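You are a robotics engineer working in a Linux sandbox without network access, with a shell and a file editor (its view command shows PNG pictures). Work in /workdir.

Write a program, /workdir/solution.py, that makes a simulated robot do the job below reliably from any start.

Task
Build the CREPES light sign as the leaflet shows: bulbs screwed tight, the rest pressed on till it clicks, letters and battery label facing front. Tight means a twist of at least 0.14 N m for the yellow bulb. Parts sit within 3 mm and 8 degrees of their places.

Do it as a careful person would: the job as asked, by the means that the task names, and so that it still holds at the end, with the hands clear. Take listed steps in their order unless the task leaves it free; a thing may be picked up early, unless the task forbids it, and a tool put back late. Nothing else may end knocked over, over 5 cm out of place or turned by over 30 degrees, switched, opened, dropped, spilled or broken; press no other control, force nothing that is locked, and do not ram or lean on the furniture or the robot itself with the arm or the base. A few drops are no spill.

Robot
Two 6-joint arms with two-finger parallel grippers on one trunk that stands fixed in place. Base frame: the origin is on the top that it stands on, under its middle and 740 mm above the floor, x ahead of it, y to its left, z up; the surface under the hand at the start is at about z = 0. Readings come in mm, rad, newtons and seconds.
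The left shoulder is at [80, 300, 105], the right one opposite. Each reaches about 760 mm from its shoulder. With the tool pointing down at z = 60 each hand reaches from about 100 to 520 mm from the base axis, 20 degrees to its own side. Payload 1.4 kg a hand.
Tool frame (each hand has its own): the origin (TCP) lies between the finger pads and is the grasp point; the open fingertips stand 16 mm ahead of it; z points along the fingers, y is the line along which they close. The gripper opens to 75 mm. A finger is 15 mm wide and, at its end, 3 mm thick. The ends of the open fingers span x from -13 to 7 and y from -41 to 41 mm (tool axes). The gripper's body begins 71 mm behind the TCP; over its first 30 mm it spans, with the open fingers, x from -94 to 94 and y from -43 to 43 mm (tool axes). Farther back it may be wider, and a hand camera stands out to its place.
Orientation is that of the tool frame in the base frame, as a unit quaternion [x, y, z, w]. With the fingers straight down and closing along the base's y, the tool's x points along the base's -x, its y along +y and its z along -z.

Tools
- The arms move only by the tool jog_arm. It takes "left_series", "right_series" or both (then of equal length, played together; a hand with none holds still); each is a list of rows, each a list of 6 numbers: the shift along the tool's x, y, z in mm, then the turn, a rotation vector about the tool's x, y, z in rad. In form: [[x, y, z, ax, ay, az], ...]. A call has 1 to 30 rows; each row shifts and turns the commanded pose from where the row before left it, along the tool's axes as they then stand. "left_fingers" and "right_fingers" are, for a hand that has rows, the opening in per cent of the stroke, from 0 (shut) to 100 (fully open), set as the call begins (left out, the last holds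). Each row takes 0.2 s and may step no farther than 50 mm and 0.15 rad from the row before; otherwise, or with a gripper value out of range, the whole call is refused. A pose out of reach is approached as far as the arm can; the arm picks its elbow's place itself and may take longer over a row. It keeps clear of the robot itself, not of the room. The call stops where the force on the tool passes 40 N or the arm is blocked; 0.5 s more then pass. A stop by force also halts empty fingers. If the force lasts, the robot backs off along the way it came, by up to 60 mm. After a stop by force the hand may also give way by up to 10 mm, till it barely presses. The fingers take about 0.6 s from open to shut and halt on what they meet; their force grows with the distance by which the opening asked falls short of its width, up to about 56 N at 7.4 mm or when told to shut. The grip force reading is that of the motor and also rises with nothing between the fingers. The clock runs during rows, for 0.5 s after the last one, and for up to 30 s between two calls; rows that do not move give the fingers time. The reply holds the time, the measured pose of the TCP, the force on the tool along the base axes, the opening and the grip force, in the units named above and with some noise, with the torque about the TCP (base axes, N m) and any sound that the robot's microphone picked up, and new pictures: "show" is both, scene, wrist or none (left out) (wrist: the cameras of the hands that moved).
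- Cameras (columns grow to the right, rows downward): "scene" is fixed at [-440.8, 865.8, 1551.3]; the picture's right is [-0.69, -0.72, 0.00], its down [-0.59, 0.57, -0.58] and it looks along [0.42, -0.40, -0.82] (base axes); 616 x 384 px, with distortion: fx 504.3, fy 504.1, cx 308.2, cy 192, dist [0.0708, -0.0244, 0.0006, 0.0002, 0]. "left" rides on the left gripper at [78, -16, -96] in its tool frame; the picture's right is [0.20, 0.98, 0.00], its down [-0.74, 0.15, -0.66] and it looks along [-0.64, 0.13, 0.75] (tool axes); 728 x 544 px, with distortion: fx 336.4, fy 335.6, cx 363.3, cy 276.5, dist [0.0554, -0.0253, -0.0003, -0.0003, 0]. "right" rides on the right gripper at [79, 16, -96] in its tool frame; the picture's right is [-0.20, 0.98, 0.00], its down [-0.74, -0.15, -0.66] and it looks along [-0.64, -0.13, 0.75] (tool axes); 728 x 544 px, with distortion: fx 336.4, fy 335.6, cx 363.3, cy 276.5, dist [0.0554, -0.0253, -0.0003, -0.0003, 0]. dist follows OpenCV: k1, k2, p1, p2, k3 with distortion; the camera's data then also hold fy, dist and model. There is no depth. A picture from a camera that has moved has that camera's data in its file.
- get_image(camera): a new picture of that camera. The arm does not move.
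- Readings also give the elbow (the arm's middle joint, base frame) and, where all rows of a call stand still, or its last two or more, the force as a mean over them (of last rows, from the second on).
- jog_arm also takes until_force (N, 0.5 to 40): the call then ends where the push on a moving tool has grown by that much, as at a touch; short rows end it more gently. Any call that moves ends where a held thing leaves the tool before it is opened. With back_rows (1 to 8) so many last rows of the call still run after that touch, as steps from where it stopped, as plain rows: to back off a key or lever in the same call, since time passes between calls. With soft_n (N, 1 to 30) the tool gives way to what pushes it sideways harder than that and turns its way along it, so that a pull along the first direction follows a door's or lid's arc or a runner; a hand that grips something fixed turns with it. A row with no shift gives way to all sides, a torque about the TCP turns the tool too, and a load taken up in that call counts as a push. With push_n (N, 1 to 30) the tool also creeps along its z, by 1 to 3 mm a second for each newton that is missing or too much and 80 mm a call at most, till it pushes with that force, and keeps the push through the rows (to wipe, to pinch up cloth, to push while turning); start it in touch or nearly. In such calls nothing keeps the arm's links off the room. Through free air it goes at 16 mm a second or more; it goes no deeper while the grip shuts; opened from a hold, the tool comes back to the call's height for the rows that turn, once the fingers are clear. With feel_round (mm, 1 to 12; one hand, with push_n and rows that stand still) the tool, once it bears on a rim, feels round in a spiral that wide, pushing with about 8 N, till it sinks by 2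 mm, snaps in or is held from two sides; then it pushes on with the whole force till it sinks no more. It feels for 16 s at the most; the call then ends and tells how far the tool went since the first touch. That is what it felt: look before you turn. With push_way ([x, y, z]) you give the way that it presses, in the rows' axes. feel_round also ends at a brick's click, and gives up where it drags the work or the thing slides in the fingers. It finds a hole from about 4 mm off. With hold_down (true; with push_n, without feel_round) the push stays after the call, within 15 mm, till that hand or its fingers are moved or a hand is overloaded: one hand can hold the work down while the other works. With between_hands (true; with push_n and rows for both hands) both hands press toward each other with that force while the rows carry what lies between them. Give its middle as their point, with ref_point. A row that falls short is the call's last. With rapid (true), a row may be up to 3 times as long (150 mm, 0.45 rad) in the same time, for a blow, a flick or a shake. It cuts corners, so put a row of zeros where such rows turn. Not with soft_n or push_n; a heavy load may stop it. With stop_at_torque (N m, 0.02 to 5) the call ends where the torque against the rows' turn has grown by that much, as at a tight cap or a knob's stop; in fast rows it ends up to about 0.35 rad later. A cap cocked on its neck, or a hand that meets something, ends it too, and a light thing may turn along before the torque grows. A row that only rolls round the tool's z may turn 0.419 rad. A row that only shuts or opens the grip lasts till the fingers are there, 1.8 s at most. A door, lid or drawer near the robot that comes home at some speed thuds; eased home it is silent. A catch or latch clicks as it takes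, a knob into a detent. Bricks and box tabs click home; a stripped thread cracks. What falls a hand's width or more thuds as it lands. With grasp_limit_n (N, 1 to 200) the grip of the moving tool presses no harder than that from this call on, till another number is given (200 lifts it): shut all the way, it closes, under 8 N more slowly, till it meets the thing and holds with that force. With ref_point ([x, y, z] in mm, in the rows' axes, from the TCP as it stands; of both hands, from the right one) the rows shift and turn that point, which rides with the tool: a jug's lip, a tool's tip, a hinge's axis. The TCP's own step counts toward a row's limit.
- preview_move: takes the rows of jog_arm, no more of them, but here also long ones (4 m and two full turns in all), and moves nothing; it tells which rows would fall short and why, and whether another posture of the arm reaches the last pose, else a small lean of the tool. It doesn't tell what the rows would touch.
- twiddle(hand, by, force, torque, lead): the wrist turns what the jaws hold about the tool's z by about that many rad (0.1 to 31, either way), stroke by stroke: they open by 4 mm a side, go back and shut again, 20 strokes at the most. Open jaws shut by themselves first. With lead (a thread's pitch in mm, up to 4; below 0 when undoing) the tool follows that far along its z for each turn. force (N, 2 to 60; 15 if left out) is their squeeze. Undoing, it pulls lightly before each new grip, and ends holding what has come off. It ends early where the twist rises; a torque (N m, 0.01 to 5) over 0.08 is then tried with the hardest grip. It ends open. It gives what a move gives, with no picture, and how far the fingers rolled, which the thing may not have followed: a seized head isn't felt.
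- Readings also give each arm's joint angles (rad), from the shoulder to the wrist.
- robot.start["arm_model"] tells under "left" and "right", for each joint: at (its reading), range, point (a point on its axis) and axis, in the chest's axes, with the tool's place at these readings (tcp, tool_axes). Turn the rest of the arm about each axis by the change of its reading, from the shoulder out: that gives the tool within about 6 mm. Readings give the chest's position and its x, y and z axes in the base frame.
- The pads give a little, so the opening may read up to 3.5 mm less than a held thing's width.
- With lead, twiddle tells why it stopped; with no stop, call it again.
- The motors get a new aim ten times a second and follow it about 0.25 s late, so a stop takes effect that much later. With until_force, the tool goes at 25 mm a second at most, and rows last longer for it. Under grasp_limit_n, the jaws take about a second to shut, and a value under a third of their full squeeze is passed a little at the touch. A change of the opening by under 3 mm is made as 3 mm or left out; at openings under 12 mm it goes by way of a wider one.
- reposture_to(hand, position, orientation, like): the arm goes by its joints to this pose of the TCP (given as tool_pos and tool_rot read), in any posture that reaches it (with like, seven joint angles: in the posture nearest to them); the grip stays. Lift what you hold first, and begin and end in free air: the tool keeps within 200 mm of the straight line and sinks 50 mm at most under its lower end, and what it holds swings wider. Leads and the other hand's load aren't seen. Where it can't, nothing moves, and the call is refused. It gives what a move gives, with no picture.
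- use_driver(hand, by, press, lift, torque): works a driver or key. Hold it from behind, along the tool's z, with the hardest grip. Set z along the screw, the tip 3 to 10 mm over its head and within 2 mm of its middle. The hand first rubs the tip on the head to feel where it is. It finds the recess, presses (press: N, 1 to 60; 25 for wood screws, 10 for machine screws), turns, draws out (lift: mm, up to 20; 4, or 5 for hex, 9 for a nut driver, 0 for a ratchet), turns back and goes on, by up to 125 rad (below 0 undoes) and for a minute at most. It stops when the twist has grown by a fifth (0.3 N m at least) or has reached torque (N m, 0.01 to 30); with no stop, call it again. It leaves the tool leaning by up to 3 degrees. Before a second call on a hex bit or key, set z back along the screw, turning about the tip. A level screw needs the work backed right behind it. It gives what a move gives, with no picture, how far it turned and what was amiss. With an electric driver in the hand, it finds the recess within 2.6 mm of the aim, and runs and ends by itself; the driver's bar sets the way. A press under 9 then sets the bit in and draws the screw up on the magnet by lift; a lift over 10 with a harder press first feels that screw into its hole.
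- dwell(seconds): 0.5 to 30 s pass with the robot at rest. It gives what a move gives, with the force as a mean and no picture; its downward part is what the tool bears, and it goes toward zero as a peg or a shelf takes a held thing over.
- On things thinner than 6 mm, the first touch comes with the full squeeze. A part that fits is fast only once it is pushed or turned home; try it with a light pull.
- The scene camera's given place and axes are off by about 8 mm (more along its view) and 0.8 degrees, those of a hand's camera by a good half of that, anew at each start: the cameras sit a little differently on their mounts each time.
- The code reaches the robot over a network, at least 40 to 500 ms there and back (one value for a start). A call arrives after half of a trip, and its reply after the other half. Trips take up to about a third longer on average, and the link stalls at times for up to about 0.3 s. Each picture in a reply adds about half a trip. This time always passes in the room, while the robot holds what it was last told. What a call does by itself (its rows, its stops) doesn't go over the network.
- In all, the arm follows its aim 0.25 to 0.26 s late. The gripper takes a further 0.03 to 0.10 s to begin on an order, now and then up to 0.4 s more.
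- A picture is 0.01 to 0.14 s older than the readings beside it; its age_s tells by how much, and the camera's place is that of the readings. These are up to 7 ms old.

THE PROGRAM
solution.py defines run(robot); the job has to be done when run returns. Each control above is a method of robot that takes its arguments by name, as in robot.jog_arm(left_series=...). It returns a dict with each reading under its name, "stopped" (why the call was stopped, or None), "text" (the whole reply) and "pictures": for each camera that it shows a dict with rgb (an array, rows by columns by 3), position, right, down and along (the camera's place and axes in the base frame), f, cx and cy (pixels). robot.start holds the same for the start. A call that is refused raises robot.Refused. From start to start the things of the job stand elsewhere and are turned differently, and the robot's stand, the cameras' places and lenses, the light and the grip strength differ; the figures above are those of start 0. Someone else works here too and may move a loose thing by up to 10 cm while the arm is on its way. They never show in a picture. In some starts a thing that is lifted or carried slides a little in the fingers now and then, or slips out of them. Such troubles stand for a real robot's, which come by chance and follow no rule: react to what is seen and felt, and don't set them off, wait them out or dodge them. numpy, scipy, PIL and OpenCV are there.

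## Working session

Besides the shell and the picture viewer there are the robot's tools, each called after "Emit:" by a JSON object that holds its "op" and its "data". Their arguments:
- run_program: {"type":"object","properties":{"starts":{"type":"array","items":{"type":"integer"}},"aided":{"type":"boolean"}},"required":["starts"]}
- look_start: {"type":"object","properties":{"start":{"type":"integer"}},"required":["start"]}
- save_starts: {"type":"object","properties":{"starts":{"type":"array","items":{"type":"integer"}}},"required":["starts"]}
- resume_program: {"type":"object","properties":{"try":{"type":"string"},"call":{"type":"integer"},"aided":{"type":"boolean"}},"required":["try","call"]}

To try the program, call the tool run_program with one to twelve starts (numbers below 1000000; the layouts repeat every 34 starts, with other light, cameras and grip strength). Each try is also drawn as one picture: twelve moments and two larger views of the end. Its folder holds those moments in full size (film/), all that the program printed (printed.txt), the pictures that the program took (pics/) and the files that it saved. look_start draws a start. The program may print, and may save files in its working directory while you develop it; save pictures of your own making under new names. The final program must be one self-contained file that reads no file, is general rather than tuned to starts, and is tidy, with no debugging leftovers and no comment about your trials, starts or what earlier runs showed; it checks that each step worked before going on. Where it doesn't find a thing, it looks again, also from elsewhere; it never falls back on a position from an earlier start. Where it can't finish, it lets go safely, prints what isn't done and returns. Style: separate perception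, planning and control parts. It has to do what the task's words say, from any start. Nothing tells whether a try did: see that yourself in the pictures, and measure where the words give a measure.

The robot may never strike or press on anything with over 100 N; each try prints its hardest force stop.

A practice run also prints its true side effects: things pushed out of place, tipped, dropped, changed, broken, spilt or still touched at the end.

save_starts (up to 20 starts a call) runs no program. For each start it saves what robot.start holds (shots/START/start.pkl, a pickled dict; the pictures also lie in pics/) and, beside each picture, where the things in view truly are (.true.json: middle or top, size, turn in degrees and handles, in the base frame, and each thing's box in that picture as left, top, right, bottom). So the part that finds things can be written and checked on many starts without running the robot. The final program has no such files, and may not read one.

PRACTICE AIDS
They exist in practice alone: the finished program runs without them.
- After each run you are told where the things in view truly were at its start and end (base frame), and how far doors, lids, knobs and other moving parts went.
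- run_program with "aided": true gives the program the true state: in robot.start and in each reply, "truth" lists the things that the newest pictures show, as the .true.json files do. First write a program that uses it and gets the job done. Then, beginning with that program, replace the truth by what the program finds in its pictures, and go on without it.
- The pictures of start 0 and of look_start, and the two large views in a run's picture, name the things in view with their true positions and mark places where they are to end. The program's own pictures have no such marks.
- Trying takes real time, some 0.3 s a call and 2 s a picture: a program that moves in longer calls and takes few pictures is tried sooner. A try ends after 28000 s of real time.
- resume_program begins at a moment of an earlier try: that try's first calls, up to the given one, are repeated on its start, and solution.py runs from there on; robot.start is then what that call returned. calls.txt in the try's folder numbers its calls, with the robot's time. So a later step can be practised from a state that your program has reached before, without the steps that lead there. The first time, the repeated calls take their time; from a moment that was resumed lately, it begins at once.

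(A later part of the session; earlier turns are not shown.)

```bash
cd /workdir && cat src/81*.py src/78*.py
```

```text
# ----------------------------------------------------------------------------------------------
# Control: looking round
# ----------------------------------------------------------------------------------------------

LEAST_CREDIT = 0.22


def table_points(centre, radius, spacing):
    points = np.mgrid[70:830:spacing, -640:641:spacing, 15:16].reshape(3, -1).T.astype(float)
    return points[(foot_distance(points) < 760) & (np.linalg.norm((points - centre)[:, :2], axis=1) < radius)]


class Scout:
    """Takes the cameras to where they can see the table, the base and the parts."""

    def __init__(self, mover, random):
        self.mover, self.rig, self.eyes, self.room = mover, mover.rig, mover.eyes, mover.room
        self.table, self.clues = Wish(table_points(np.zeros(3), np.inf, 50), 420.0), []
        for arm in self.rig.arms.values():
            self.eyes.find_mount(arm)
        self.finders = {hand: ViewFinder(hand, arm.mount, random) for hand, arm in self.rig.arms.items()}

    def look(self, wish, hands=HANDS):
        """A list with the picture from the best view that can be reached, or an empty one."""
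        hands = [hand for hand in hands if not self.mover.hold or self.mover.hold.arm.hand != hand]
        views = [view for hand in hands for view in
                 self.finders[hand].ranked(self.mover.reach(self.rig.arms[hand]), self.rig.arms[hand].joints, wish)]
        for _, hand, joints in sorted(views, key=lambda view: -view[0]):
            wish.tried.append((hand, joints))
            try:
                self.mover.travel(self.mover.working_arm(hand), joints, STROKE)
            except Setback:
                continue
            if self.rig.arms[hand].mount_support < 0.7:
                self.eyes.find_mount(self.rig.arms[hand])
            picture = self.eyes.picture(self.rig.arms[hand])
            shown = wish.quality(picture.camera[None])[0] * picture.shows(picture.pixels_of(wish.points))
            wish.weights = wish.weights * (1 - 0.8 * shown)
            return [picture]
        return []

    def survey(self):
        """Finds the base, calibrates both arms on it, and maps the parts and the obstacles."""
        pictures = []
        for arm in self.rig.arms.values():
            self.room.landmarks.append(0.93 * arm.tool[:2, 3])
            self.mover.rise(arm, TALLEST + 50)
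        for hand in HANDS[:1] * 4 + HANDS[1:] * 4:
            pictures += self.look(self.table, [hand])
        for _ in range(8):
            self._sight_base(pictures)
            if self.rig.calibration.sightings:
                break
            pictures += self.look(self.table)
        else:
            raise Setback("the sign's base was not found")
        for hand in reversed(HANDS):
            pictures += self._calibrate(hand, 380.0, 2)
        self._map(pictures, {})
        for hand in HANDS:
            pictures += self._calibrate(hand, 230.0, max(self._sightings(hand) + 2, 4))
        self._map(pictures, self._study(pictures))
        for _ in range(5):
            if any(map(self.room.lacks, self.eyes.kinds.values())):
                self.search(self.table)

    def _sightings(self, hand):
        return sum(sighting.hand == hand for sighting in self.rig.calibration.sightings)

    def _sight_base(self, pictures):
        for picture in sorted(pictures, key=lambda picture: -np.sum(picture.looks[BLUE] > 128)):
            fit = self.eyes.search_base(self.eyes.placed(picture))
            if fit:
                self.eyes.learn(picture, fit)

    def _base_wish(self, distance):
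        places = np.array(list(product((-250, -195, -70, 70, 195, 250), (-40, 45), [45])), float)
        return Wish(carry(self.rig.calibration.base, places), distance)

    def find_base(self):
        """Finds the base anew when it is not where it was."""
        wish = self._base_wish(380.0)
        for picture in (picture for _ in range(5) for picture in self.look(wish)):
            fit, wish.weights = self.eyes.search_base(picture, [thing for thing in self.room.things if thing.seat]), 1.0
            if fit:
                distance, angle = apart(self.rig.calibration.base, picture.camera @ fit.seen_from)
                if distance > 7.0 or angle > 0.04:
                    self.rig.calibration.release_base()
                self.eyes.learn(picture, fit)
                self.room.follow_base()
                return

    def _calibrate(self, hand, distance, count):
        """Views the base till a hand has sighted it so many times."""
        wish, pictures = self._base_wish(distance), []
        while self._sightings(hand) < count and len(pictures) < 4:
            wish.weights = 1.0
            new = self.look(wish, [hand])
            if not new:
                break
            self._sight_base(new)
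            pictures += new
        return pictures

    def _map(self, pictures, finds, afresh=True):
        if afresh:
            self.room.forget_space()
        for picture in pictures:
            if self._sightings(picture.arm.hand):
                self.room.carve(self.eyes.placed(picture), self.eyes.empty_above(picture, finds.get(picture, [])))

    def _study(self, pictures, any_rest=False):
        """Enters the lacking parts that pictures agree on; returns what each picture showed of them."""
        rests = []
        for kind in filter(self.room.lacks, self.eyes.kinds.values()):
            lost = [thing for thing in self.room.lost if thing.kind is kind]
            usual = [nearest_rest(kind, thing.pose)[0] for thing in lost] or kind.rests[:1]
            anyhow = any_rest or any(thing.dropped for thing in lost)
            odds = [(rest, 1.0 if any(rest is other for other in usual) else 0.8 * anyhow) for rest in kind.rests]
            rests += [(kind, rest, likely) for rest, likely in odds if likely]
        for picture in pictures:
            for thing in self.eyes.search_parts(self.eyes.placed(picture), self.room.things, rests):
                clue = next((clue for clue in self.clues if clue.is_about(thing)), None)
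                if clue:
                    clue.finds.append((picture, thing))
                else:
                    self.clues.append(Clue([(picture, thing)]))
        finds = {}
        for vote, clue, kind in self._votes():
            if vote > LEAST_CREDIT and clue in self.clues and self.room.lacks(kind):
                self.clues.remove(clue)
                best = clue.best(kind)
                if kind.colour != PALE or not self.room.is_taken(best.middle):
                    best.pose[2, 3], best.credit = nearest_rest(kind, best.pose)[0][2, 3], vote
                    self.room.enter(best)
                    for picture, thing in clue.finds:
                        finds.setdefault(picture, []).append(thing)
        return finds

    def _votes(self):
        """(vote, clue, kind) for the lacking parts; pale ones come last, since glare on the others looks like them."""
        votes = [(clue.vote(kind), clue, kind) for clue in self.clues for kind in filter(self.room.lacks, self.eyes.kinds.values())]
        return sorted((vote for vote in votes if vote[0] > 0), key=lambda vote: (vote[2].colour == PALE, -vote[0]))

    def _study_seats(self, picture):
        """Enters the parts that have gone astray and stand on a seat of theirs."""
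        for thing in self.room.lost:
            for seat in self.room.empty_seats(thing.kind):
                place = self.rig.calibration.base @ seat.frame
                if self.room.lacks(thing.kind) and norm((thing.middle - place[:3, 3])[:2]) < 130.0:
                    height = self.eyes.find_on_seat(picture, thing.kind, seat, place)
                    if height is not None:
                        self.room.enter(Thing(thing.kind, place @ shift(0, 0, height), seat=seat))

    def look_round(self, wish, any_rest=False):
        """Takes one more view and enters what it shows of lacking parts and of free space."""
        pictures = self.look(wish)
        for picture in pictures:
            self._study_seats(picture)
        finds = self._study(pictures, any_rest)
        for picture in pictures:
            known = [thing for thing in self.room.things if not thing.seated and self.eyes.confirms(picture, thing)]
            self._map([picture], {picture: finds.get(picture, []) + known}, afresh=False)

    def explore(self, place, tried):
        """Takes a new view of what has not yet been seen free round a place; returns whether there was any such."""
        points = table_points(place, 200.0, 20)
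        unseen = self.room.unexplained()[map_cells(points)] > LEVELS[1]
        if unseen.any():
            self.look_round(Wish(points[unseen], 300.0, tried=tried))
        return unseen.any()

    def search(self, wish, any_rest=False):
        """Follows up the best clue to a lacking part; with none, or in vain, looks as wished."""
        known = len(self.room.things)
        for _, clue, kind in [vote for vote in self._votes() if len(vote[1].views) < 2][:1]:
            self.look_round(Wish(carry(clue.best(kind).pose, kind.model.corners), 250.0, tried=clue.views), any_rest)
        if len(self.room.things) == known:
            self.look_round(wish, any_rest)

    def find_lost(self):
        """Looks for the parts that have gone astray, round where they last were."""
        while self.room.lost:
            thing, self.clues = self.room.lost[0], []
            for arm in self.rig.arms.values():
                self.mover.rise(arm, 125.0)
            near, far = (Wish(table_points(thing.middle, radius, radius / 5), 1.1 * radius + 130) for radius in (130, 260))
            for count, wish in enumerate([near] * 3 + [far] * 3):
                if thing in self.room.lost:
                    self.search(wish, any_rest=count > 0)
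            self.room.lost = [other for other in self.room.lost if other.kind is not thing.kind]

    def find(self, kind):
        """Looks over the table till a loose part of a kind is known, and returns those known."""
        self.find_lost()
        for count in range(12):
            if self.room.loose(kind):
                break
            self.search(self.table, any_rest=count % 3 == 2)
        return self.room.loose(kind)

    def read_label(self, thing):
        """Looks at the battery till its label tells its front and top; else the label is on the side not seen."""
        for side in (-1, -1, 1, 1) if thing.upright else (-1, -1):
            face = carry(thing.pose, list(product((-15, 15), [14 * side], (10, 40, 70))))
            if not thing.oriented:
                wish = Wish(face, 210.0, side * thing.pose[:3, 1], tried=thing.views)
                for picture in self.look(wish):
                    fit, frame = self.eyes.find_nearby(picture, thing.kind, thing.pose)
                    labelled = self.eyes.read_label(picture, frame if fit.support > 0.4 else thing.pose)
                    if labelled is not None:
                        thing.pose, thing.oriented = at_height(labelled, nearest_rest(thing.kind, labelled)[0]), True
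        if not thing.oriented and label_shows(thing.pose):
            thing.pose = thing.pose @ pose(turn(2, np.pi))
# ----------------------------------------------------------------------------------------------
# Perception: what is known of the table
# ----------------------------------------------------------------------------------------------

LEVELS, TALLEST, WALL = (0, 45, 70, 100, 135, 175, 220), 275, 900
ZONE_MARGIN = 120.0
# How many cells of the map the arms keep from what is not known: as a rule, and where there is no other way.
USUAL_BERTH, LEAST_BERTH = 7, 2


class Room:
    """The parts, the sign's base, and a bound on the height of all else; places not seen count as taken."""

    def __init__(self, calibration, base):
        self.calibration, self.base, self.base_skin = calibration, base, base.skin(2)
        self.things, self.lost, self.seats, self.berth = [], [], seats(), USUAL_BERTH
        self.landmarks = [np.array([x, side * y]) for side in (-1, 1) for x, y in ((-60, 360), (260, 420), (420, 300))]
        self.fixtures, self.accounted = np.zeros((2,) + MAP_SHAPE, np.int16)
        for x, y, radius, top in ((0, 0, 52, 260), (ARM_FOOT[0], ARM_FOOT[1], 56, 150), (ARM_FOOT[0], -ARM_FOOT[1], 56, 150)):
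            stamp_column(self.fixtures, x, y, radius, top)
        for y in np.linspace(-1.1, 1.1, 21) * ARM_FOOT[1]:
            stamp_column(self.accounted, 0, y, 150, TALLEST)
        plate = np.mgrid[-38:39:2, -102:103:2, -100:-99].reshape(3, -1).T
        stamp_points(self.fixtures, np.vstack([plate + ARM_FOOT * [1, side, 1] for side in (-1, 1)]))
        self.forget_space()

    def forget_space(self):
        self.ceiling = np.full(np.divide(MAP_SHAPE, 2).astype(int), TALLEST, np.int16)

    def carve(self, picture, floor):
        """Lowers the bound wherever a picture looks through empty space, for each pixel down to its floor."""
        for level in LEVELS:
            cells = np.argwhere(self.ceiling > level)
            points = np.c_[MAP_CORNER + 2 * MAP_CELL * (cells + 0.5), np.full(len(cells), level)]
            pixels = picture.pixels_of(points)
            through = picture.shows(pixels) & (unit(picture.camera[:3, 3] - points)[:, 2] > 0.38)
            through[through] = floor[tuple(pixels[through, ::-1].round().astype(int).T)] <= level
            self.ceiling[tuple(cells[through].T)] = level

    def unexplained(self):
        """The bound on heights, but for what the base, the parts and the robot account for."""
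        accounted, ceiling = self.accounted.copy(), self.ceiling.repeat(2, 0).repeat(2, 1)
        if self.calibration.sightings:
            outline = np.int32(map_cells(carry(self.calibration.base, self.base.corners * [1.1, 1.3, 0]))[::-1]).T.copy()
            cv2.fillConvexPoly(accounted, cv2.convexHull(outline), 100)
        return ceiling * (ceiling > np.maximum(accounted, self.accounted))

    def lacks(self, kind):
        return KIT_COUNTS[kind.name] - sum(thing.kind is kind for thing in self.things)

    def loose(self, kind):
        return [thing for thing in self.things if thing.kind is kind and not thing.seated]

    def empty_seats(self, kind):
        return [seat for seat in self.seats if seat.kind == kind.name and all(thing.seat is not seat for thing in self.things)]

    def follow_base(self):
        """Moves the parts that stand on the base along with it."""
        for thing in self.things:
            if thing.seat:
                thing.pose = self.calibration.base @ thing.seat.frame @ shift(0, 0, (thing.pose - thing.seat.frame)[2, 3])

    def is_taken(self, place):
        """Whether the base or a known part covers a place on the table."""
        skins = [carry(self.calibration.base, self.base_skin)] + [carry(thing.pose, thing.kind.skin) for thing in self.things]
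        return any(norm((skin - place)[:, :2], axis=1).min() < 12.0 for skin in skins)

    def enter(self, thing):
        self.things.append(thing)
        self.landmarks.append(thing.middle[:2])
        stamp_column(self.accounted, *thing.middle[:2], 25 + 0.5 * np.ptp(carry(thing.pose, thing.kind.shell)[:, :2], 0).max(), 100)
        self.lost = [other for other in self.lost if self.lacks(other.kind)]
        if thing.kind.name == "bulb" and thing.upright and not thing.seat:
            stamp_column(self.fixtures, *thing.middle[:2], 54, BLOCK_TOP + 1)

    def lose(self, thing):
        """Strikes a part off; bulbs that stand in one block go astray together."""
        in_block = [other for other in self.loose(thing.kind) if thing.kind.name == "bulb" and other.seat is None
                    and abs(other.pose[2, 3] - BLOCK_FLOOR) < 8]
        for other in in_block if thing in in_block else [thing]:
            self.things.remove(other)
            self.lost.append(other)

    def rename(self, thing, kind):
        """Settles which letter a part is; the least credible one of that kind takes over its former name."""
        namesakes = [other for other in self.loose(kind) if other.credit < np.inf]
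        if kind is not thing.kind and not self.lacks(kind):
            if not namesakes:
                return
            min(namesakes, key=lambda other: other.credit).kind = thing.kind
        thing.kind, thing.credit = kind, np.inf

    def zone(self, margin):
        """The part of the room round the robot and the kit; walls may stand beyond it."""
        places = list(self.landmarks)
        if self.calibration.sightings:
            places += list(carry(self.calibration.base, self.base.corners)[:, :2])
        hull = cv2.convexHull(np.int32(map_cells(np.array(places))[::-1]).T.copy())
        zone = cv2.fillConvexPoly(np.zeros(MAP_SHAPE, np.uint8), hull, 1)
        return cv2.polylines(zone, [hull], True, 1, int(2 * margin / MAP_CELL)) > 0

    def heights(self, without=(), coming=()):
        """The map of heights without some parts, and with others that are yet to come."""
        others = self.unexplained()
        others = cv2.dilate(cv2.morphologyEx(others * (others > LEVELS[1]), cv2.MORPH_OPEN, disc(3)), disc(self.berth))
        heights = np.where(self.zone(ZONE_MARGIN), np.maximum(others, self.fixtures), np.int16(WALL))
        if self.calibration.sightings:
            stamp_points(heights, carry(self.calibration.base, self.base_skin))
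        for thing in [*self.things, *coming]:
            if thing not in without:
                stamp_points(heights, carry(thing.pose, thing.kind.skin))
        for thing in self.lost:
            stamp_column(heights, *thing.middle[:2], 140, 90 if thing.upright else 40)
        return heights

    def free_spots(self, thing):
        """Places on the bare table with their distance from anything else: the roomiest, and the nearest to both arms."""
        bare = cv2.morphologyEx(np.uint8(self.unexplained() == 0), cv2.MORPH_CLOSE, disc(4))
        free = (self.heights([thing]) == 0) & (bare > 0)
        places = np.mgrid[160:640:20, -580:581:20].reshape(2, -1).T.astype(float)
        width = ndimage.distance_transform_edt(free)[map_cells(places)] * MAP_CELL
        radius = foot_distance(places)
        usable = (width > (36 if thing.kind.round else 48)) & (radius > 190) & (radius < 570) & self.zone(30.0)[map_cells(places)]
        shared = np.minimum(width, 70) - norm(np.abs(places) - ARM_FOOT[:2] * [1, -1], axis=1)
        spots = []
        for merit, count, spacing in ((np.minimum(width, 130), 24, 70), (shared, 8, 35)):
            left = usable.copy()
            for _ in range(count):
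                if left.any():
                    best = np.flatnonzero(left)[merit[left].argmax()]
                    spots.append((places[best], width[best]))
                    left &= norm(places - places[best], axis=1) >= spacing
        return spots
```

```bash
cd /workdir && cat src/40*.py src/42*.py
```

```text
# ----------------------------------------------------------------------------------------------
# Perception: pictures and fitting models to them
# ----------------------------------------------------------------------------------------------


def ramp(values, low, high):
    return np.clip((values - low) / (high - low), 0.0, 1.0)


def disc(radius):
    return np.uint8(np.hypot(*np.mgrid[-radius:radius + 1, -radius:radius + 1]) <= radius + 0.4)


def commonest(values):
    counts, borders = np.histogram(values, 60)
    peak = np.argmax(ndimage.uniform_filter1d(counts, 5))
    return (borders[peak] + borders[peak + 1]) / 2


class Picture:
    """One camera picture with its lens and, for each material, how much each pixel looks like it."""

    def __init__(self, shot):
        axes = np.array([shot["right"], shot["down"], shot["along"]], float).T
        self.given = pose(Rotation.from_matrix(axes).as_matrix(), shot["position"])
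        self.camera = self.given
        self.focal = np.array([shot["f"], shot.get("fy", shot["f"])], float)
        self.centre = np.array([shot["cx"], shot["cy"]], float) - 0.5
        self.lens = np.array(shot.get("dist", np.zeros(5)), float)
        self.rgb = cv2.GaussianBlur(np.asarray(shot["rgb"], np.float32), (0, 0), 0.7)
        self.size = np.array(self.rgb.shape[1::-1])
        self.hidden = np.zeros(self.rgb.shape[:2], np.uint8)
        self.looks = self._classify()

    def _classify(self):
        red, green, blue = cv2.split(cv2.GaussianBlur(self.rgb, (0, 0), 0.6) + 4.0)
        bright = np.maximum(np.maximum(red, green), blue)
        looks = np.zeros((TABLE + 1,) + red.shape, np.float32)
        looks[NOTHING] = 1.0
        looks[BLUE] = ramp((blue - red) / (blue + red + 30.0), 0.04, 0.16)
        looks[RED] = np.maximum(ramp(red / green, 1.45, 2.1), ramp(red - green, 24.0, 42.0))
        looks[RED] *= ramp((green - blue) / np.maximum(red - green, 1.0), 0.55, 0.38)
        redness = np.maximum(np.log(red / green) - 0.11, 0.01)
        looks[RED] *= ramp(redness / cv2.dilate(redness, disc(3)), 0.28, 0.48)
        looks[YELLOW] = ramp(green / blue, 1.6, 2.3) * ramp(red / green, 1.55, 1.42)
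        looks[BRASS] = ramp(blue / red, 1.3, 0.9)
        looks[STEEL] = (1 - looks[[BLUE, RED, YELLOW]].max(0)) * ramp(bright, 14.0, 28.0)
        cool, warm = (cv2.GaussianBlur(np.log(channel / green), (0, 0), 1.0) for channel in (blue, red))
        beige = (cool > -0.42) & (cool < -0.19) & (warm > 0.0) & (warm < 0.22) & (green > 60.0)
        usual = [commonest(tint[beige]) for tint in (cool, warm)] if beige.sum() > 500 else [-0.27, 0.11]
        cool, warm, light = cool - usual[0], warm - usual[1], green / (np.median(green[beige]) if beige.any() else 140.0)
        plain = np.float32((np.abs(cool) < 0.09) & (np.abs(warm) < 0.07) & (light > 0.5))
        sheen = np.maximum(cv2.blur(cool * plain, (71, 71)) / (cv2.blur(plain, (71, 71)) + 0.02), 0.0)
        looks[PALE] = ramp(np.abs(warm + 0.01), 0.10, 0.07) * ramp(light, 0.35, 0.5)
        looks[PALE] *= ramp(cool - sheen, 0.025, 0.06) * ramp(cool, 0.36, 0.28)
        looks[BLACK] = ramp(bright, 105.0, 65.0) * ramp(blue - red, 45.0, 25.0) * (1 - looks[RED])
        looks[BLACK] *= 0.52 + 0.48 * ramp(cool, 0.04, 0.12) * ramp(cool, 0.65, 0.45)
        looks[GREEN] = ramp(warm, -0.22, -0.34) * ramp(green / blue, 1.0, 1.1) * ramp(green - red, 3.0, 9.0)
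        looks[PALE] = np.maximum(looks[PALE], cv2.dilate(cv2.morphologyEx(looks[GREEN], cv2.MORPH_CLOSE, disc(4)), disc(2)))
        looks[TABLE] = ramp(np.abs(warm), 0.07, 0.05) * ramp(cool, 0.05, 0.035) * ramp(cool, -0.16, -0.12)
        looks[TABLE] *= ramp(light, 0.48, 0.58)
        nearby = (cv2.blur(green * looks[TABLE], (91, 91)) + 0.02 * green / light) / (cv2.blur(looks[TABLE], (91, 91)) + 0.02)
        light_strip = cv2.morphologyEx(ramp(looks[RED], 0.1, 0.5), cv2.MORPH_CLOSE, disc(8)) * ramp(red / nearby, 1.25, 1.35)
        looks[RED] = np.maximum(looks[RED], light_strip)
        return np.uint8(255 * looks)

    def look_of(self, materials, pixels):
        """How much (0 to 1) each pixel looks like the material given for it."""
        cells = np.clip(np.round(pixels), 0, self.size - 1).astype(int)
        return self.looks[materials, cells[..., 1], cells[..., 0]] / 255.0

    def project(self, points):
        """Pixels of points given in the camera's axes."""
        flat = points[..., :2] / np.maximum(points[..., 2:], 1e-3)
        square = np.minimum(np.sum(flat ** 2, -1, keepdims=True), 2.5)
        k1, k2, p1, p2, k3 = self.lens
        x, y = flat[..., :1], flat[..., 1:]
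        skew = np.concatenate([2 * p1 * x * y + p2 * (square + 2 * x * x),
                               2 * p2 * x * y + p1 * (square + 2 * y * y)], -1)
        skew = np.clip(skew, -0.01, 0.01)
        return (flat * (1 + square * (k1 + square * (k2 + square * k3))) + skew) * self.focal + self.centre

    def rays(self, pixels):
        """Directions, in the camera's axes, of pixels."""
        matrix = np.array([[self.focal[0], 0, self.centre[0]], [0, self.focal[1], self.centre[1]], [0, 0, 1]])
        flat = cv2.undistortPoints(np.asarray(pixels, float).reshape(-1, 1, 2), matrix, self.lens)[:, 0]
        return np.c_[flat, np.ones(len(flat))]

    def pixels_of(self, points):
        """Pixels of points given in the room."""
        return self.project(carry(inverse(self.camera), points))

    def colours(self, pixels):
        pixels = np.asarray(pixels, np.float32)
        return cv2.remap(self.rgb, pixels[..., 0], pixels[..., 1], cv2.INTER_LINEAR, borderMode=cv2.BORDER_REPLICATE)

    def shows(self, pixels, border=3):
        """Which pixels lie in the picture and are not covered by the hand."""
        within = np.all((pixels > border) & (pixels < self.size - 1 - border), -1)
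        cells = np.clip(pixels, 0, self.size - 1).astype(int)
        return within & (self.hidden[cells[..., 1], cells[..., 0]] == 0)

    def cover(self, points, grow, mask=None):
        """Marks the hull of points (camera axes) as hiding what lies behind it."""
        points = points[points[:, 2] > 8.0]
        if len(points) > 2:
            hull = cv2.convexHull(np.int32(np.clip(self.project(points), -4000, 4000)))
            mask = self.hidden if mask is None else mask
            cv2.fillConvexPoly(mask, hull, 1)
            cv2.polylines(mask, [hull], True, 1, 2 * grow + 1)


class Contour:
    """The edges of a model that a camera sees, with the material on each side of them."""

    def __init__(self, model, seen_from, picture, blockers=()):
        eye = inverse(seen_from)[:3, 3]
        view = unit(model.points - eye)
        a, b = np.sum(model.first * view, 1), np.sum(model.second * view, 1)
        rim = a * b < 0
        crease = (np.maximum(a, b) < -0.12) & model.sharp
        mirroring = (model.material == BLUE) & (np.where(rim, np.minimum(a, b), np.maximum(a, b)) > -0.25)
        keep = np.flatnonzero((rim | crease) & ~mirroring)
        view, rim, first, second = view[keep], rim[keep, None], model.first[keep], model.second[keep]
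        outward = unit(np.where(rim, np.abs(b[keep, None]) * first + np.abs(a[keep, None]) * second, first + second))
        points = model.points[keep] + model.radius[keep] * outward
        across = np.where(rim, outward, unit(np.cross(view, np.cross(first, second))))
        near_first = (a < b)[keep, None]
        near, far = np.where(near_first, first, second), np.where(near_first, second, first)
        lifted = points + np.where(rim, 1.4 * near - model.sharp[keep, None] * far, near + far)
        seen = carry(seen_from, points)
        visible = (seen[:, 2] > 20.0) & picture.shows(picture.project(seen), -25)
        visible[visible] = model.first_hit(lifted[visible], -view[visible]) == NOTHING
        for blocker, frame in blockers:
            into = inverse(frame) @ seen_from
            visible[visible] = blocker.first_hit(carry(into, lifted[visible]),
                                                 -view[visible] @ into[:3, :3].T) == NOTHING
        self.index = keep[visible]
        self.points, self.across, self.rim = points[visible], across[visible], rim[visible, 0]
        self.inner = model.material[self.index]
        behind = model.first_hit(self.points + 1.6 * self.across, view[visible])
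        self.outer = np.where(self.rim, behind, self.inner)

    def in_picture(self, seen_from, picture):
        """Camera points, pixels and unit normals in the picture."""
        seen = carry(seen_from, self.points)
        across = self.across @ seen_from[:3, :3].T
        pixels = picture.project(seen)
        along = unit(picture.project(seen + 0.2 * np.cross(across, unit(seen))) - pixels)
        normals = along[:, ::-1] * [1, -1]
        sign = np.sign(np.sum(normals * (picture.project(seen + 0.2 * across) - pixels), 1))
        return seen, pixels, normals * sign[:, None]

    def match(self, picture, pixels, normals, reach):
        """How far along its normal each edge is found (pixels), and how well it shows (0 to 1)."""
        steps = np.arange(-np.ceil(2 * reach) - 3, np.ceil(2 * reach) + 4)
        line = pixels[:, None] + steps[None, :, None] * normals[:, None]
        beside = normals[:, None, ::-1] * [1.2, -1.2]
        colour = sum(picture.colours(line + k * beside) for k in (-1, 0, 1)) / 3
        rows = np.arange(len(pixels))
        slope = np.linalg.norm(colour[:, 4:-2] - colour[:, 2:-4], axis=2)
        level = (colour[:, 5:-1] + colour[:, 1:-5]).sum(2) / 6 + 25.0
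        inner, outer = (np.where(side == PALE, STEEL, side) for side in (self.inner, self.outer))
        own, other = picture.look_of(inner[:, None], line), picture.look_of(outer[:, None], line)
        own = np.maximum(own, (inner == BLACK)[:, None] * 0.7 * picture.look_of(PALE, line))
        within = np.maximum(own[:, 1:-5], (inner == YELLOW)[:, None] * own[:, np.maximum(np.arange(-2, len(steps) - 8), 0)])
        plain = (inner == outer) | (inner == STEEL)
        beyond = np.where((self.outer == NOTHING)[:, None], 1 - 0.85 * own, other)
        fitting = within * np.where(plain[:, None], np.maximum(other, 0.5), beyond)[:, 5:-1]
        contrast = np.maximum(slope - 2.0, 0.0) / level
        strength = contrast / (contrast + 0.08) * fitting * picture.shows(line[:, 3:-3])
        peak = np.zeros(slope.shape, bool)
        peak[:, 1:-1] = (slope[:, 1:-1] >= slope[:, :-2]) & (slope[:, 1:-1] > slope[:, 2:])
        steps = steps[3:-3]
        best = np.argmax(strength * peak * np.exp(-0.5 * (steps / (1.2 * reach)) ** 2), 1).clip(1, len(steps) - 2)
        before, at, after = (slope[rows, best + k] for k in (-1, 0, 1))
        fine = np.clip(0.5 * (after - before) / np.maximum(2 * at - before - after, 1e-6), -0.5, 0.5)
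        return steps[best] + fine, (strength * peak)[rows, best] * picture.shows(pixels)


def edge_jacobian(points, seen, normals, rotation, picture):
    """Pixels that each edge moves along its normal for a small step of the model in its own axes."""
    scaled = normals * picture.focal / seen[:, 2:]
    pull = np.c_[scaled, -np.sum(scaled * seen[:, :2], 1) / seen[:, 2]] @ rotation
    return np.c_[pull, np.cross(points, pull)]


@dataclass
class Fit:
    """A model's pose in the camera's axes, what the picture tells of it, and its edges: share met, met, in view."""
    seen_from: np.ndarray
    information: np.ndarray
    support: float
    count: int
    shown: int


def fit_model(model, picture, guess, spread, reaches, blockers=(), start=None):
    """Moves a model till its edges lie on those of the picture; spread is the guess's covariance."""
    current, firmness = guess if start is None else start, np.linalg.inv(spread)
    for reach in reaches:
        contour = Contour(model, current, picture, blockers)
        if len(contour.points) < 8:
            return Fit(current, np.zeros((6, 6)), 0.0, 0, 0)
        trust = np.where(contour.inner != contour.outer, 1.0, 0.4 if reach < 5 else 0.1)
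        trust = np.where(contour.inner == PALE, 1.0, trust * np.where(contour.rim, 1.0, 0.5))
        for _ in range(2):
            _, pixels, normals = contour.in_picture(current, picture)
            offsets, strength = contour.match(picture, pixels, normals, reach)
            found = pixels + offsets[:, None] * normals
            scale = max(0.35 * reach, 0.5)
            for _ in range(3):
                seen = carry(current, contour.points)
                miss = np.sum((found - picture.project(seen)) * normals, 1)
                weight = trust * strength / (1 + (miss / scale) ** 2) / (2.0 * scale) ** 2
                jacobian = edge_jacobian(contour.points, seen, normals, current[:3, :3], picture)
                information = jacobian.T @ (weight[:, None] * jacobian)
                pull = jacobian.T @ (weight * miss) - firmness @ to_step(inverse(guess) @ current)
                current = current @ from_step(np.linalg.solve(information + firmness, pull))
    usable = picture.shows(pixels) * trust
    met = usable * ramp(strength, 0.1, 0.35) * (np.abs(miss) < 1.5)
    return Fit(current, information, met.sum() / max(usable.sum(), 1.0), int((met > 0.1).sum()), int((usable > 0).sum()))


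def spread_of(shifts, turns, about=(0.0, 0.0, 0.0), axes=np.eye(3)):
    """Covariance of a pose step, from deviations (mm, degrees) along given axes about a point."""
    deviations = np.concatenate([np.broadcast_to(shifts, 3), np.radians(np.broadcast_to(turns, 3))])
    spread = adjoint(pose(axes, about)) * deviations
    return spread @ spread.T


def adjoint(frame):
    """Takes a small step in a frame's own axes to the same step in its parent's."""
    rotation = frame[:3, :3]
    return np.block([[rotation, np.cross(frame[:3, 3], rotation.T).T], [np.zeros((3, 3)), rotation]])
# ----------------------------------------------------------------------------------------------
# Perception: searching a picture for things
# ----------------------------------------------------------------------------------------------


def patches(mask, neck=1):
    """The pixels of each patch of a mask that is more than a speck; patches part where they are thinner than a neck."""
    _, labels, stats, _ = cv2.connectedComponentsWithStats(cv2.morphologyEx(np.uint8(mask), cv2.MORPH_OPEN, disc(neck)))
    return [np.argwhere(labels == label)[:, ::-1] for label in 1 + np.flatnonzero(stats[1:, cv2.CC_STAT_AREA] >= 40)]


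def laid_flat(picture, pixels, height):
    """The middle and the area (mm2) of some pixels, as thrown on a level plane."""
    eye, some = picture.camera[:3, 3], pixels[::1 + len(pixels) // 400]
    rays = picture.rays(some) @ picture.camera[:3, :3].T
    depths = (height - eye[2]) / np.minimum(rays[:, 2], -1e-3)
    areas = depths ** 3 / (picture.focal.prod() * (eye[2] - height))
    return np.average(eye + rays * depths[:, None], 0, areas), areas.mean() * len(pixels)


@dataclass
class Match:
    """A pose and the area (mm2) that speaks for it; that as a share of the thing; how much of its place shows."""
    pose: np.ndarray
    gain: float
    agreement: float
    shown: float


class Overhead:
    """A part of a picture laid flat on a level plane, where drawings of things are slid over it."""

    def __init__(self, picture, colour, taken, centre, half, cell):
        self.eye, self.colour, self.centre, self.cell = picture.camera[:3, 3], colour, centre, cell
        span = cell * np.arange(-int(half / cell), int(half / cell) + 1)
        pixels = picture.pixels_of(centre + np.stack(np.meshgrid(span, span, [0.0], indexing="ij"), -1)[:, :, 0])
        cells = np.clip(pixels, 0, picture.size - 1).astype(int)
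        shown = picture.shows(pixels) & (taken[cells[..., 1], cells[..., 0]] == 0)
        self.layers = np.float32(np.stack([shown * picture.look_of(colour, pixels),
                                           shown * picture.look_of(BLACK, pixels), shown], -1))

    def draw(self, skin, materials, frame):
        """The materials that the camera would see, and the cell of the drawing's corner from the centre."""
        points = carry(frame, skin) - self.eye
        flat = self.eye[:2] + points[:, :2] * (self.centre[2] - self.eye[2]) / points[:, 2:] - self.centre[:2]
        cells = np.round(flat / self.cell).astype(int)
        corner = cells.min(0) - 3
        drawing = np.zeros(np.minimum(cells.max(0) - corner + 4, len(self.layers)), np.uint8)
        order = np.argsort(-np.sum(points ** 2, 1))
        drawing[tuple(np.minimum(cells - corner, np.array(drawing.shape) - 1)[order].T)] = materials[order]
        return drawing, corner

    def match(self, skin, materials, frame):
        """The best shift of a thing that is posed over the origin."""
        frame = shift(*self.centre[:2], 0) @ frame
        drawing, corner = self.draw(skin, materials, frame)
        own, dark, body = np.float32(drawing == self.colour), np.float32(drawing == BLACK), np.uint8(drawing > 0)
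        ring = cv2.dilate(body, disc(3)) - cv2.dilate(body, disc(1))
        gains = cv2.matchTemplate(self.layers, np.dstack([2 * own - dark - ring, 2 * dark, -own - dark]), cv2.TM_CCORR)
        row, col = np.unravel_index(gains.argmax(), gains.shape)
        shown = self.layers[row:row + len(own), col:col + own.shape[1], 2]
        place = cv2.fillConvexPoly(ring, cv2.convexHull(cv2.findNonZero(body)), 1) > 0
        moved = (np.array([row, col]) - len(self.layers) // 2 - corner) * self.cell
        return Match(shift(*moved, 0) @ frame, gains[row, col] * self.cell ** 2,
                     gains[row, col] / max(np.sum(shown * (own + dark)), 1.0), shown[place].mean())

    def best(self, model, skin, rest, yaws):
        """The best match of a model in one rest; only the upper faces of pale things show their colour."""
        materials = model.material_at(skin)
        if self.colour == PALE:
            points = carry(rest, skin)
            inner = model.material_at(carry(inverse(rest), points + 2.5 * unit(points * [1, 1, 0]))) != NOTHING
            materials = np.where(inner & (points[:, 2] > points[:, 2].max() - 2.5), PALE, STEEL)
        return max((self.match(skin, materials, on_table(0, 0, yaw) @ rest) for yaw in yaws), key=lambda match: match.gain)
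```

```bash
cd /workdir && cat src/90*.py src/86*.py src/55*.py
```

```text
# ----------------------------------------------------------------------------------------------
# The job
# ----------------------------------------------------------------------------------------------

MOST_MOVES = 20


class Job:
    """The leaflet's steps, each tried anew from what is seen till it is done."""

    def __init__(self, robot):
        self.rig, self.kinds, self.random = Rig(robot), kit(), np.random.default_rng(0)
        self.eyes = Eyes(self.rig, self.kinds)
        self.room = Room(self.rig.calibration, self.eyes.base)
        self.mover = Mover(self.rig, self.eyes, self.room)
        self.scout = Scout(self.mover, self.random)
        self.fitter = Fitter(self.mover)
        self.screwer = Screwer(self.fitter)
        self.strategist = Strategist(self.room, self.kinds, self.mover.reaches, self.random)

    def open_seats(self):
        return [seat for seat in self.room.seats if not any(thing.seated and thing.seat is seat for thing in self.room.things)]

    def build(self):
        self.scout.survey()
        base = self.rig.calibration.base
        bulbs = np.mean([thing.middle for thing in self.scout.find(self.kinds["bulb"])] or [base[:3, 3]], 0)
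        foot = ARM_FOOT * [1, np.sign(bulbs[1]), 1]
        sockets = sorted(self.room.seats[:len(SOCKETS)], key=lambda seat: -norm((base @ seat.frame)[:3, 3] - foot))
        knob, battery, *letters = self.room.seats[len(SOCKETS):]
        for step in (sockets, [knob], [battery], letters[:3], letters[3:]):
            if step[0] in (sockets[0], letters[0]):
                self.look_ahead()
            for seat in step * 2:
                if seat in self.open_seats():
                    self.fill(seat)

    def attempt(self, name, step, *arguments):
        """Does a step; after a setback, gets ready to go on."""
        try:
            step(*arguments)
        except Setback as setback:
            print(f"{name}: {setback}")
            self.strategist.daring += 1
            if isinstance(setback, BaseAstray):
                self.scout.find_base()
            if isinstance(setback, NoWay):
                self.room.berth = max(self.room.berth - 1, LEAST_BERTH)
            self.put_away()

    def look_ahead(self):
        """Moves the parts that the growing sign would hem in."""
        for _ in range(3):
            self.scout.find_lost()
            for thing in list(self.room.things):
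                if thing in self.room.things and not thing.seat and thing.kind.name != "bulb" and self.strategist.gets_hemmed_in(thing):
                    self.attempt(thing.kind.name, self.move_aside, thing, self.rig.calibration.base[:3, 3])

    def fill(self, seat):
        self.strategist.daring, self.room.berth = 0, USUAL_BERTH
        for _ in range(MOST_MOVES):
            self.attempt(seat.name, self.advance, seat)
            if seat not in self.open_seats():
                return

    def advance(self, seat):
        """Brings a part one move nearer to being fast in a seat."""
        things = self.scout.find(self.kinds[seat.kind])
        if not things:
            raise Setback(f"no {seat.kind} was found")
        things = [thing for thing in things if thing.seat is seat] or things
        if seat.kind == "bulb" and things[0].seat is seat:
            self.screwer.screw_tight(things[0])
            return
        if seat.kind == "battery" and not things[0].oriented and (things[0].upright or label_shows(things[0].pose)):
            self.scout.read_label(things[0])
        thing, chain = self.strategist.to_seat(things, seat)
        if len(thing.shunned) > 2 and self.draw(thing, anyhow=True):
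            return
        if chain:
            self.transfer(thing, chain[0])
        else:
            self.make_reachable(thing, seat)

    def transfer(self, thing, transfer):
        lift = lift_at(thing)
        self.mover.take(thing, transfer)
        self.deliver(transfer.station, transfer.target, lift)

    def deliver(self, station, target, lift):
        """Brings the held part to a pose at a station and leaves it there."""
        if station.seat is None:
            self.mover.carry_over(target, lift, station.lift + 10.0)
            self.mover.put_down(target)
        elif station.seat.kind == "bulb":
            self.screwer.set_in(station.seat, self.fitter.approach(station.seat, target, lift))
        else:
            self.fitter.press_home(station.seat, self.fitter.approach(station.seat, target, lift))

    def move_aside(self, thing, place):
        """Carries or draws a part away from a place, if that can be done; returns whether it was."""
        transfer = self.strategist.aside(thing, place)
        if transfer:
            self.transfer(thing, transfer)
            return True
        return self.draw(thing)

    def draw(self, thing, anyhow=False):
        drag = self.strategist.drag(thing, anyhow)
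        if drag:
            self.mover.drag(thing, drag)
        return drag is not None

    def make_reachable(self, thing, seat):
        """With no chain of transfers: draws the part to a better place, looks for free space, or clears some."""
        self.strategist.daring += 1
        at_hand = good_grips(self.mover.reaches(thing), thing.kind, thing.pose) > 0
        if not at_hand and self.draw(thing):
            return
        place = (self.rig.calibration.base @ seat.frame)[:3, 3] if at_hand else thing.middle
        if len(thing.views) < 2 + self.strategist.daring // 5 and self.scout.explore(place, thing.views):
            return
        if any(self.move_aside(other, place) for other in self.strategist.neighbours(thing, place)):
            return
        if not self.strategist.shut_in(thing, seat) and self.draw(thing, anyhow=True):
            return
        self.scout.explore(place, thing.views)
        raise NoWay(f"no way was found to bring the {thing.kind.name} to its place")

    def put_away(self):
        """After a setback: sets a held part down wherever that can be done."""
        hold = self.mover.hold
        if hold is None or not self.mover.lift_clear():
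            return
        thing, places = hold.thing, []
        reach, gap = self.mover.reach(hold.arm, thing), opening_for(hold.grip.width)
        stations = self.strategist.layovers(thing)
        if thing.kind.name == "bulb" and abs(thing.pose[2, 3] - BLOCK_FLOOR) < 8.0:
            stations.append(Station(thing.pose @ SPINS, 24.0, 1.5))
        for station in stations:
            tools = hold.tool_for(station.poses)
            room = np.minimum(reach.room(tools), reach.room(shift(0, 0, station.lift) @ tools))
            for index in np.flatnonzero(room > 0.05):
                if reach.clearance(tools[index], gap) > 3.0:
                    travel = np.abs(reach.joints(tools[index]) - hold.arm.joints).max()
                    places.append((station.cost[index] + 0.3 * travel - min(room[index], 0.2), station, station.poses[index]))
        for _, station, target in sorted(places, key=lambda place: place[0])[:12]:
            try:
                self.deliver(station, target, 0.0)
            except Setback as setback:
                print(f"{thing.kind.name}: {setback}")
            if self.mover.hold is None:
                thing.shunned.append((hold.arm.hand, hold.grip))
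                return
        self.mover.abandon()

    def finish(self):
        for arm in self.rig.arms.values():
            try:
                self.mover.park(arm)
            except Setback:
                self.mover.rise(arm, TALLEST)
        if self.open_seats():
            print("Not done: " + ", ".join(seat.name for seat in self.open_seats()))
        else:
            print("The sign is built.")


def run(robot):
    job = Job(robot)
    try:
        job.build()
    except Setback as setback:
        print(f"Stopped: {setback}")
    job.finish()
# ----------------------------------------------------------------------------------------------
# Planning: which part to move next, and how
# ----------------------------------------------------------------------------------------------

NEIGHBOURHOOD = 210.0


def lift_at(thing):
    """How far a part has to go straight up from where it rests."""
    if thing.seat:
        return thing.seat.lead + 8.0
    return 24.0 if thing.kind.name == "bulb" or carry(thing.pose, thing.kind.shell)[:, 2].min() > 15.0 else 12.0


def label_shows(frames):
    """Whether the hands' cameras can see the front of a battery that has these poses."""
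    sideways = np.sum(frames[..., :2, 1] * unit(frames[..., :2, 3]), -1) > -0.1
    return sideways & (np.abs(frames[..., 2, 2]) > 0.9) | (frames[..., 2, 1] < -0.9)


class Strategist:
    """Plans transfers and drags for the parts as the room now holds them."""

    def __init__(self, room, kinds, reaches, random):
        self.room, self.kinds, self.reaches, self.random = room, kinds, reaches, random
        self.daring = 0

    def station_at(self, seat, cost=0.0):
        return Station(self.kinds[seat.kind].alike(self.room.calibration.base @ seat.frame), seat.lead + 10.0, cost, seat)

    def layovers(self, thing, seat=None):
        """The stations at which a part can be left on its way to a seat."""
        kind = thing.kind
        if kind.name == "bulb":
            return [self.station_at(other, 0.5) for other in self.room.empty_seats(kind) if other is not seat]
        present = nearest_rest(kind, thing.pose)[0]
        rests = [rest for number, rest in enumerate(kind.rests) if number < kind.layovers or rest is present]
        stations = [Station(shift(*place, 0) @ SPINS @ rest, 12.0,
                            0.002 * max(0.0, 110.0 - width) + self.random.uniform(0, 0.01 + 0.1 * self.daring))
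                    for place, width in self.room.free_spots(thing) for rest in rests if width > 62 or abs(rest[2, 2]) > 0.9]
        if kind.name == "battery" and not thing.oriented:
            for station in stations:
                station.cost += 1.5 * ~label_shows(station.poses)
        return stations

    def _chain(self, thing, layovers, goals, **options):
        here = Station(thing.kind.alike(thing.pose), lift_at(thing), seat=thing.seat)
        return TransferPlanner(thing.kind, self.reaches(thing), here, layovers, goals, thing.shunned, **options).plan()

    def to_seat(self, things, seat):
        """The part with the cheapest chain of transfers to a seat, and that chain (empty if there is none)."""
        plans = [(*self._chain(thing, self.layovers(thing, seat), [self.station_at(seat)],
                               fewest=2 if seat.kind == "battery" and not thing.oriented else 1), thing) for thing in things]
        _, chain, thing = min(plans, key=lambda plan: (plan[0], foot_distance(plan[2].middle)))
        return thing, chain

    def shut_in(self, thing, seat):
        """Whether no hand has room to hold a part in a seat."""
        station = self.station_at(seat)
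        return not TransferPlanner(thing.kind, self.reaches(thing), station, [], [station]).plan()[1]

    def coming(self, thing):
        """The parts that will be on the base by the time that a part has its turn."""
        seats = self.room.seats[:self.room.seats.index(self.room.empty_seats(thing.kind)[-1])]
        return [Thing(self.kinds[seat.kind], self.room.calibration.base @ seat.frame) for seat in seats]

    def gets_hemmed_in(self, thing):
        """Whether the sign, as it grows, will stand in the way of a part that lies near it or far beyond it."""
        loose = [other for other in self.room.things if not other.seat]
        off_base = np.abs(carry(inverse(self.room.calibration.base), thing.middle)[:2]) - [210.0, 75.0]
        at_risk = off_base.max() < 150.0 or foot_distance(thing.middle) > 560.0
        return at_risk and not good_grips(self.reaches(*loose, coming=self.coming(thing)), thing.kind, thing.pose)

    def aside(self, thing, place):
        """A transfer that leaves a part lying well away from a place, or None."""
        goals = [station for station in self.layovers(thing) if norm((station.poses[0, :3, 3] - place)[:2]) > NEIGHBOURHOOD + 40.0]
        for station in goals:
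            station.cost += 0.5 * (carry(station.poses[0], thing.kind.shell)[:, 2].max() > 45.0)
        chain = goals and self._chain(thing, [], goals, later_reaches=self.reaches(thing, coming=self.coming(thing)))[1]
        return chain[0] if chain else None

    def drag(self, thing, anyhow=False):
        """A drag that brings a lying part to or toward where it can be taken well, or (anyhow) elsewhere; or None."""
        kind, frame = thing.kind, thing.pose
        if kind.name == "bulb" or carry(frame, kind.shell)[:, 2].max() > 45.0 or thing.seat:
            return None
        reaches, later = self.reaches(thing), self.reaches(thing, coming=self.coming(thing))
        planner = DragPlanner(kind, frame, Terrain(self.room.heights([thing])), later, self.random)
        rankings = [planner.anywhere] if anyhow else [planner.to_grips, planner.toward_grips]
        return next(filter(None, (drag_along(reaches, kind, frame, pull) for ranking in rankings for pull in ranking())), None)

    def neighbours(self, thing, place):
        """The other loose parts near a place, the nearest first."""
        others = [other for other in self.room.things if other is not thing and not other.seat and other.kind.name != "bulb"]
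        others.sort(key=lambda other: norm((other.middle - place)[:2]))
        return [other for other in others if norm((other.middle - place)[:2]) < NEIGHBOURHOOD]
# ----------------------------------------------------------------------------------------------
# Planning: the hand's shape, and how each kind of part can rest and be gripped
# ----------------------------------------------------------------------------------------------

SPINS = pose(turn(2, np.arange(24) * np.pi / 12))


def lattice(corners, counts):
    """Points that fill a quadrilateral (4 corners) or the faces of a hexahedron (two rings of 4)."""
    corners = np.asarray(corners, float).reshape(-1, 4, 3)
    u, v, w = (axis.ravel()[:, None] for axis in np.meshgrid(*(np.linspace(0, 1, n) for n in counts), indexing="ij"))
    rings = [(1 - v) * ((1 - u) * ring[0] + u * ring[1]) + v * ((1 - u) * ring[3] + u * ring[2]) for ring in corners]
    outside = np.any(np.hstack([u, v, w]) % 1 == 0, 1)
    return ((1 - w) * rings[0] + w * rings[-1])[outside]


def block_corners(x0, x1, y0, y1, z0, z1):
    return np.array([[(x, y, z) for x, y in rectangle(x0, x1, y0, y1)] for z in (z0, z1)], float)


class HandShape:
    """Points on a gripper, its camera and its arm."""

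    CAMERA_PROFILE = [(70, -103), (87, -88), (101, -105), (84, -121)]
    AROUND = 42.0 * unit([(1, 0, 0), (0, 1, 0), (-1, 0, 0), (0, -1, 0), (0, 0, -1), *product((-1, 1), (-1, 1), [-1.2])])

    def __init__(self, hand):
        self.hand = hand
        fingers = []
        for side in (-1, 1):
            rings = finger_rings(FINGER + [FINGER_ROOT], side)
            fingers.append(np.vstack([lattice(rings[k:k + 2], counts)
                                      for k, counts in enumerate([(2, 3, 5), (2, 4, 4), (2, 4, 2)])]))
        camera = [[(x, -16 * SIDE[hand] + dy, z) for x, z in self.CAMERA_PROFILE] for dy in (-14, 14)]
        drum = [(-44 + 36 * np.cos(a), 36 * np.sin(a), z) for a in np.arange(8) * np.pi / 4 for z in (-125, -160, -195)]
        body = np.vstack([lattice(block_corners(-96, 14, -43, 43, -101, -69), (9, 6, 2)), lattice(camera, (2, 2, 2)),
                          [(40, -8 * SIDE[hand], -100)], drum])
        self.points = np.vstack(fingers + [body])
        self.spread = np.concatenate([np.full(len(fingers[0]), -0.5), np.full(len(fingers[1]), 0.5), np.zeros(len(body))])
        self.points, keep = np.unique(np.round(np.c_[self.points, self.spread], 1), axis=0, return_index=True)
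        self.points, self.spread = self.points[:, :3], self.spread[keep]
        self.margins = 0.03 * np.linalg.norm(self.points, axis=1)

    def opened(self, gap):
        return self.points + np.multiply.outer(np.multiply.outer(gap, self.spread), [0.0, 1.0, 0.0])

    def arm(self, joints):
        """Points round the forearm and the wrist's motor, in the room, for true joint angles."""
        _, places, axes = arm_chain(self.hand, joints)
        elbow, knuckle, wrist = places[..., 2:3, :], places[..., 3:4, :], places[..., 4:5, :]
        middles = np.concatenate([knuckle + np.array([[0.0], [0.25], [0.5], [0.8]]) * (elbow - knuckle),
                                  wrist + 64.0 * SIDE[self.hand] * axes[..., 4:5, :]], -2)
        return (middles[..., None, :] + self.AROUND).reshape(middles.shape[:-2] + (5 * len(self.AROUND), 3))


@dataclass
class Grip:
    """A tool pose in a part's own frame; firm grips may press the part home."""
    tool: np.ndarray
    width: float
    cost: float
    firm: bool


def grips_round(skin, closing, point, lead, leans, cost=0.0, firm_within=-1.0):
    """Grips closing along x (0) or y (1) with a point that far ahead of the TCP, leaning from straight down."""
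    grips = []
    for lean, flip in product(np.radians(leans), (0.0, np.pi)):
        rotation = turn(closing, lean) @ turn(2, np.pi / 2 * (1 - closing) + flip) @ turn(1, np.pi)
        tool = pose(rotation, point) @ shift(0, 0, -lead)
        x, y, z = carry(inverse(tool), skin).T
        back = np.interp(-z, [-section[0] for section in FINGER], [section[2] for section in FINGER])
        between, pads = (z < 16) & (x < 8) & (x > back - 1), (z < 15) & (z > -22) & (np.abs(x) < 6.5)
        if pads.sum() < 10 or z.min() < -58:
            continue
        low, high = y[pads].min(), y[pads].max()
        if y[between].min() > low - 1.1 and y[between].max() < high + 1.1:
            firm = abs(lean) <= np.radians(firm_within)
            grips.append(Grip(tool @ shift(0, (low + high) / 2, 0), high - low + 1, cost, firm))
    return grips


def resting(model, rotation):
    """The pose of a model so turned that it touches the table, with its middle over the origin."""
    middle = rotation @ model.middle
    return pose(rotation, [-middle[0], -middle[1], -(model.points @ rotation[2] - model.radius[:, 0]).min()])


@dataclass
class Kind:
    """A kind of part. It may be left in its first few rests; a round one looks alike after any spin about z."""
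    name: str
    model: Model
    colour: int
    rests: list
    layovers: int
    grips: list
    squeeze: float
    least_area: float
    round: bool = False
    skin: np.ndarray = field(init=False)
    shell: np.ndarray = field(init=False)
    tools: np.ndarray = field(init=False)
    widths: np.ndarray = field(init=False)

    def __post_init__(self):
        self.rests = [resting(self.model, rotation) for rotation in self.rests]
        self.skin, self.shell = self.model.skin(2), self.model.skin(9)
        self.tools, self.widths = np.array([grip.tool for grip in self.grips]), np.array([grip.width for grip in self.grips])

    @property
    def least_support(self):
        """The share of its edges that a picture must show; pale parts are easily mimicked by glare."""
        return 0.55 if self.colour == PALE else 0.4

    def alike(self, frame):
        """The poses that can not be told from one."""
        return frame @ SPINS if self.round else frame[None]

    def yaws(self, rest):
        """The turns on the table that make it look different."""
        return [0.0] if self.round and rest[2, 2] > 0.9 else np.radians(np.arange(0, 360, 10))


QUARTER = np.pi / 2
STAND_UP_LEANS = np.array([-130, -120, -110, -100, -90, -80, -70, -65, -60, -55, -50, -42])


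def letter_kind(letter):
    model = letter_model(letter)
    skin, lying = model.skin(1), QUARTER + np.arctan2(5, 70)
    height = {"C": 72, "E": 78, "P": 67, "R": 67, "S": 72}[letter]
    grips = grips_round(skin, 0, (0, 0, height), 10, np.concatenate([STAND_UP_LEANS, -STAND_UP_LEANS]), 0.1, 66)
    grips += grips_round(skin, 0, (0, 0, height), 4, [-32, -24, -16, -8, 8, 16, 24, 32], 0.45, 45)
    grips += grips_round(skin, 0, (0, 0, 8.5), 7, np.outer([-1, 1], np.arange(60, 141, 10)).ravel(), 0.1)
    grips += grips_round(skin, 1, (0, 0, 81), -6, np.arange(-49, 50, 7), 0.0, 66)
    grips += grips_round(skin, 1, (0, 0, 75), 0, [-110, -90, -70, -60, 60, 70, 90, 110], 0.2)
    rests = [turn(0, lying), np.eye(3), turn(0, -lying), turn(1, -QUARTER), turn(1, QUARTER)]
    return Kind(letter, model, RED, rests, 2, grips, 45.0, 700.0)


def battery_kind():
    model = battery_model()
    skin, grips = model.skin(1), []
    for height, upright in ((64, 0), (11, 180)):
        grips += grips_round(skin, 0, (0, 0, height), 6, upright + np.concatenate([STAND_UP_LEANS, -STAND_UP_LEANS]), 0.1, 66)
        for closing in (0, 1):
            grips += grips_round(skin, closing, (0, 0, height), 0, upright + np.arange(-40, 41, 8), 0.0, 45)
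        grips += grips_round(skin, 1, (0, 0, height), 0, upright + np.array([-110, -90, -70, -60, 60, 70, 90, 110]), 0.2)
    grips += grips_round(skin, 0, (0, 0, 37.5), 6, np.outer([-1, 1], np.arange(50, 131, 10)).ravel(), 0.1)
    rests = [turn(0, QUARTER), np.eye(3), turn(0, -QUARTER), turn(0, np.pi), turn(1, QUARTER), turn(1, -QUARTER)]
    return Kind("battery", model, PALE, rests, 3, grips, 45.0, 800.0)


def knob_kind():
    model = knob_model()
    grips = grips_round(model.skin(1), 1, (0, 0, 12), 8, np.arange(-48, 49, 8), 0.0, 66)
    grips += grips_round(model.skin(1), 1, (0, 0, 10.5), 8, np.outer([-1, 1], np.arange(56, 181, 12)).ravel(), 0.2)
    return Kind("knob", model, PALE, [np.eye(3), turn(1, QUARTER)], 1, grips, 40.0, 250.0, True)


def bulb_kind():
    model = bulb_model()
    grips = grips_round(model.skin(1), 1, (0, 0, GLOBE_CENTRE), 3, np.arange(-64, 65, 8), 0.0, 90)
    kind = Kind("bulb", model, YELLOW, [np.eye(3), turn(1, QUARTER - 0.16)], 0, grips, 20.0, 600.0, True)
    kind.rests[0] = shift(0, 0, BLOCK_FLOOR)
    return kind


def kit():
    kinds = [bulb_kind(), knob_kind(), battery_kind()] + [letter_kind(letter) for letter in sorted(set(WORD))]
    return {kind.name: kind for kind in kinds}
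```

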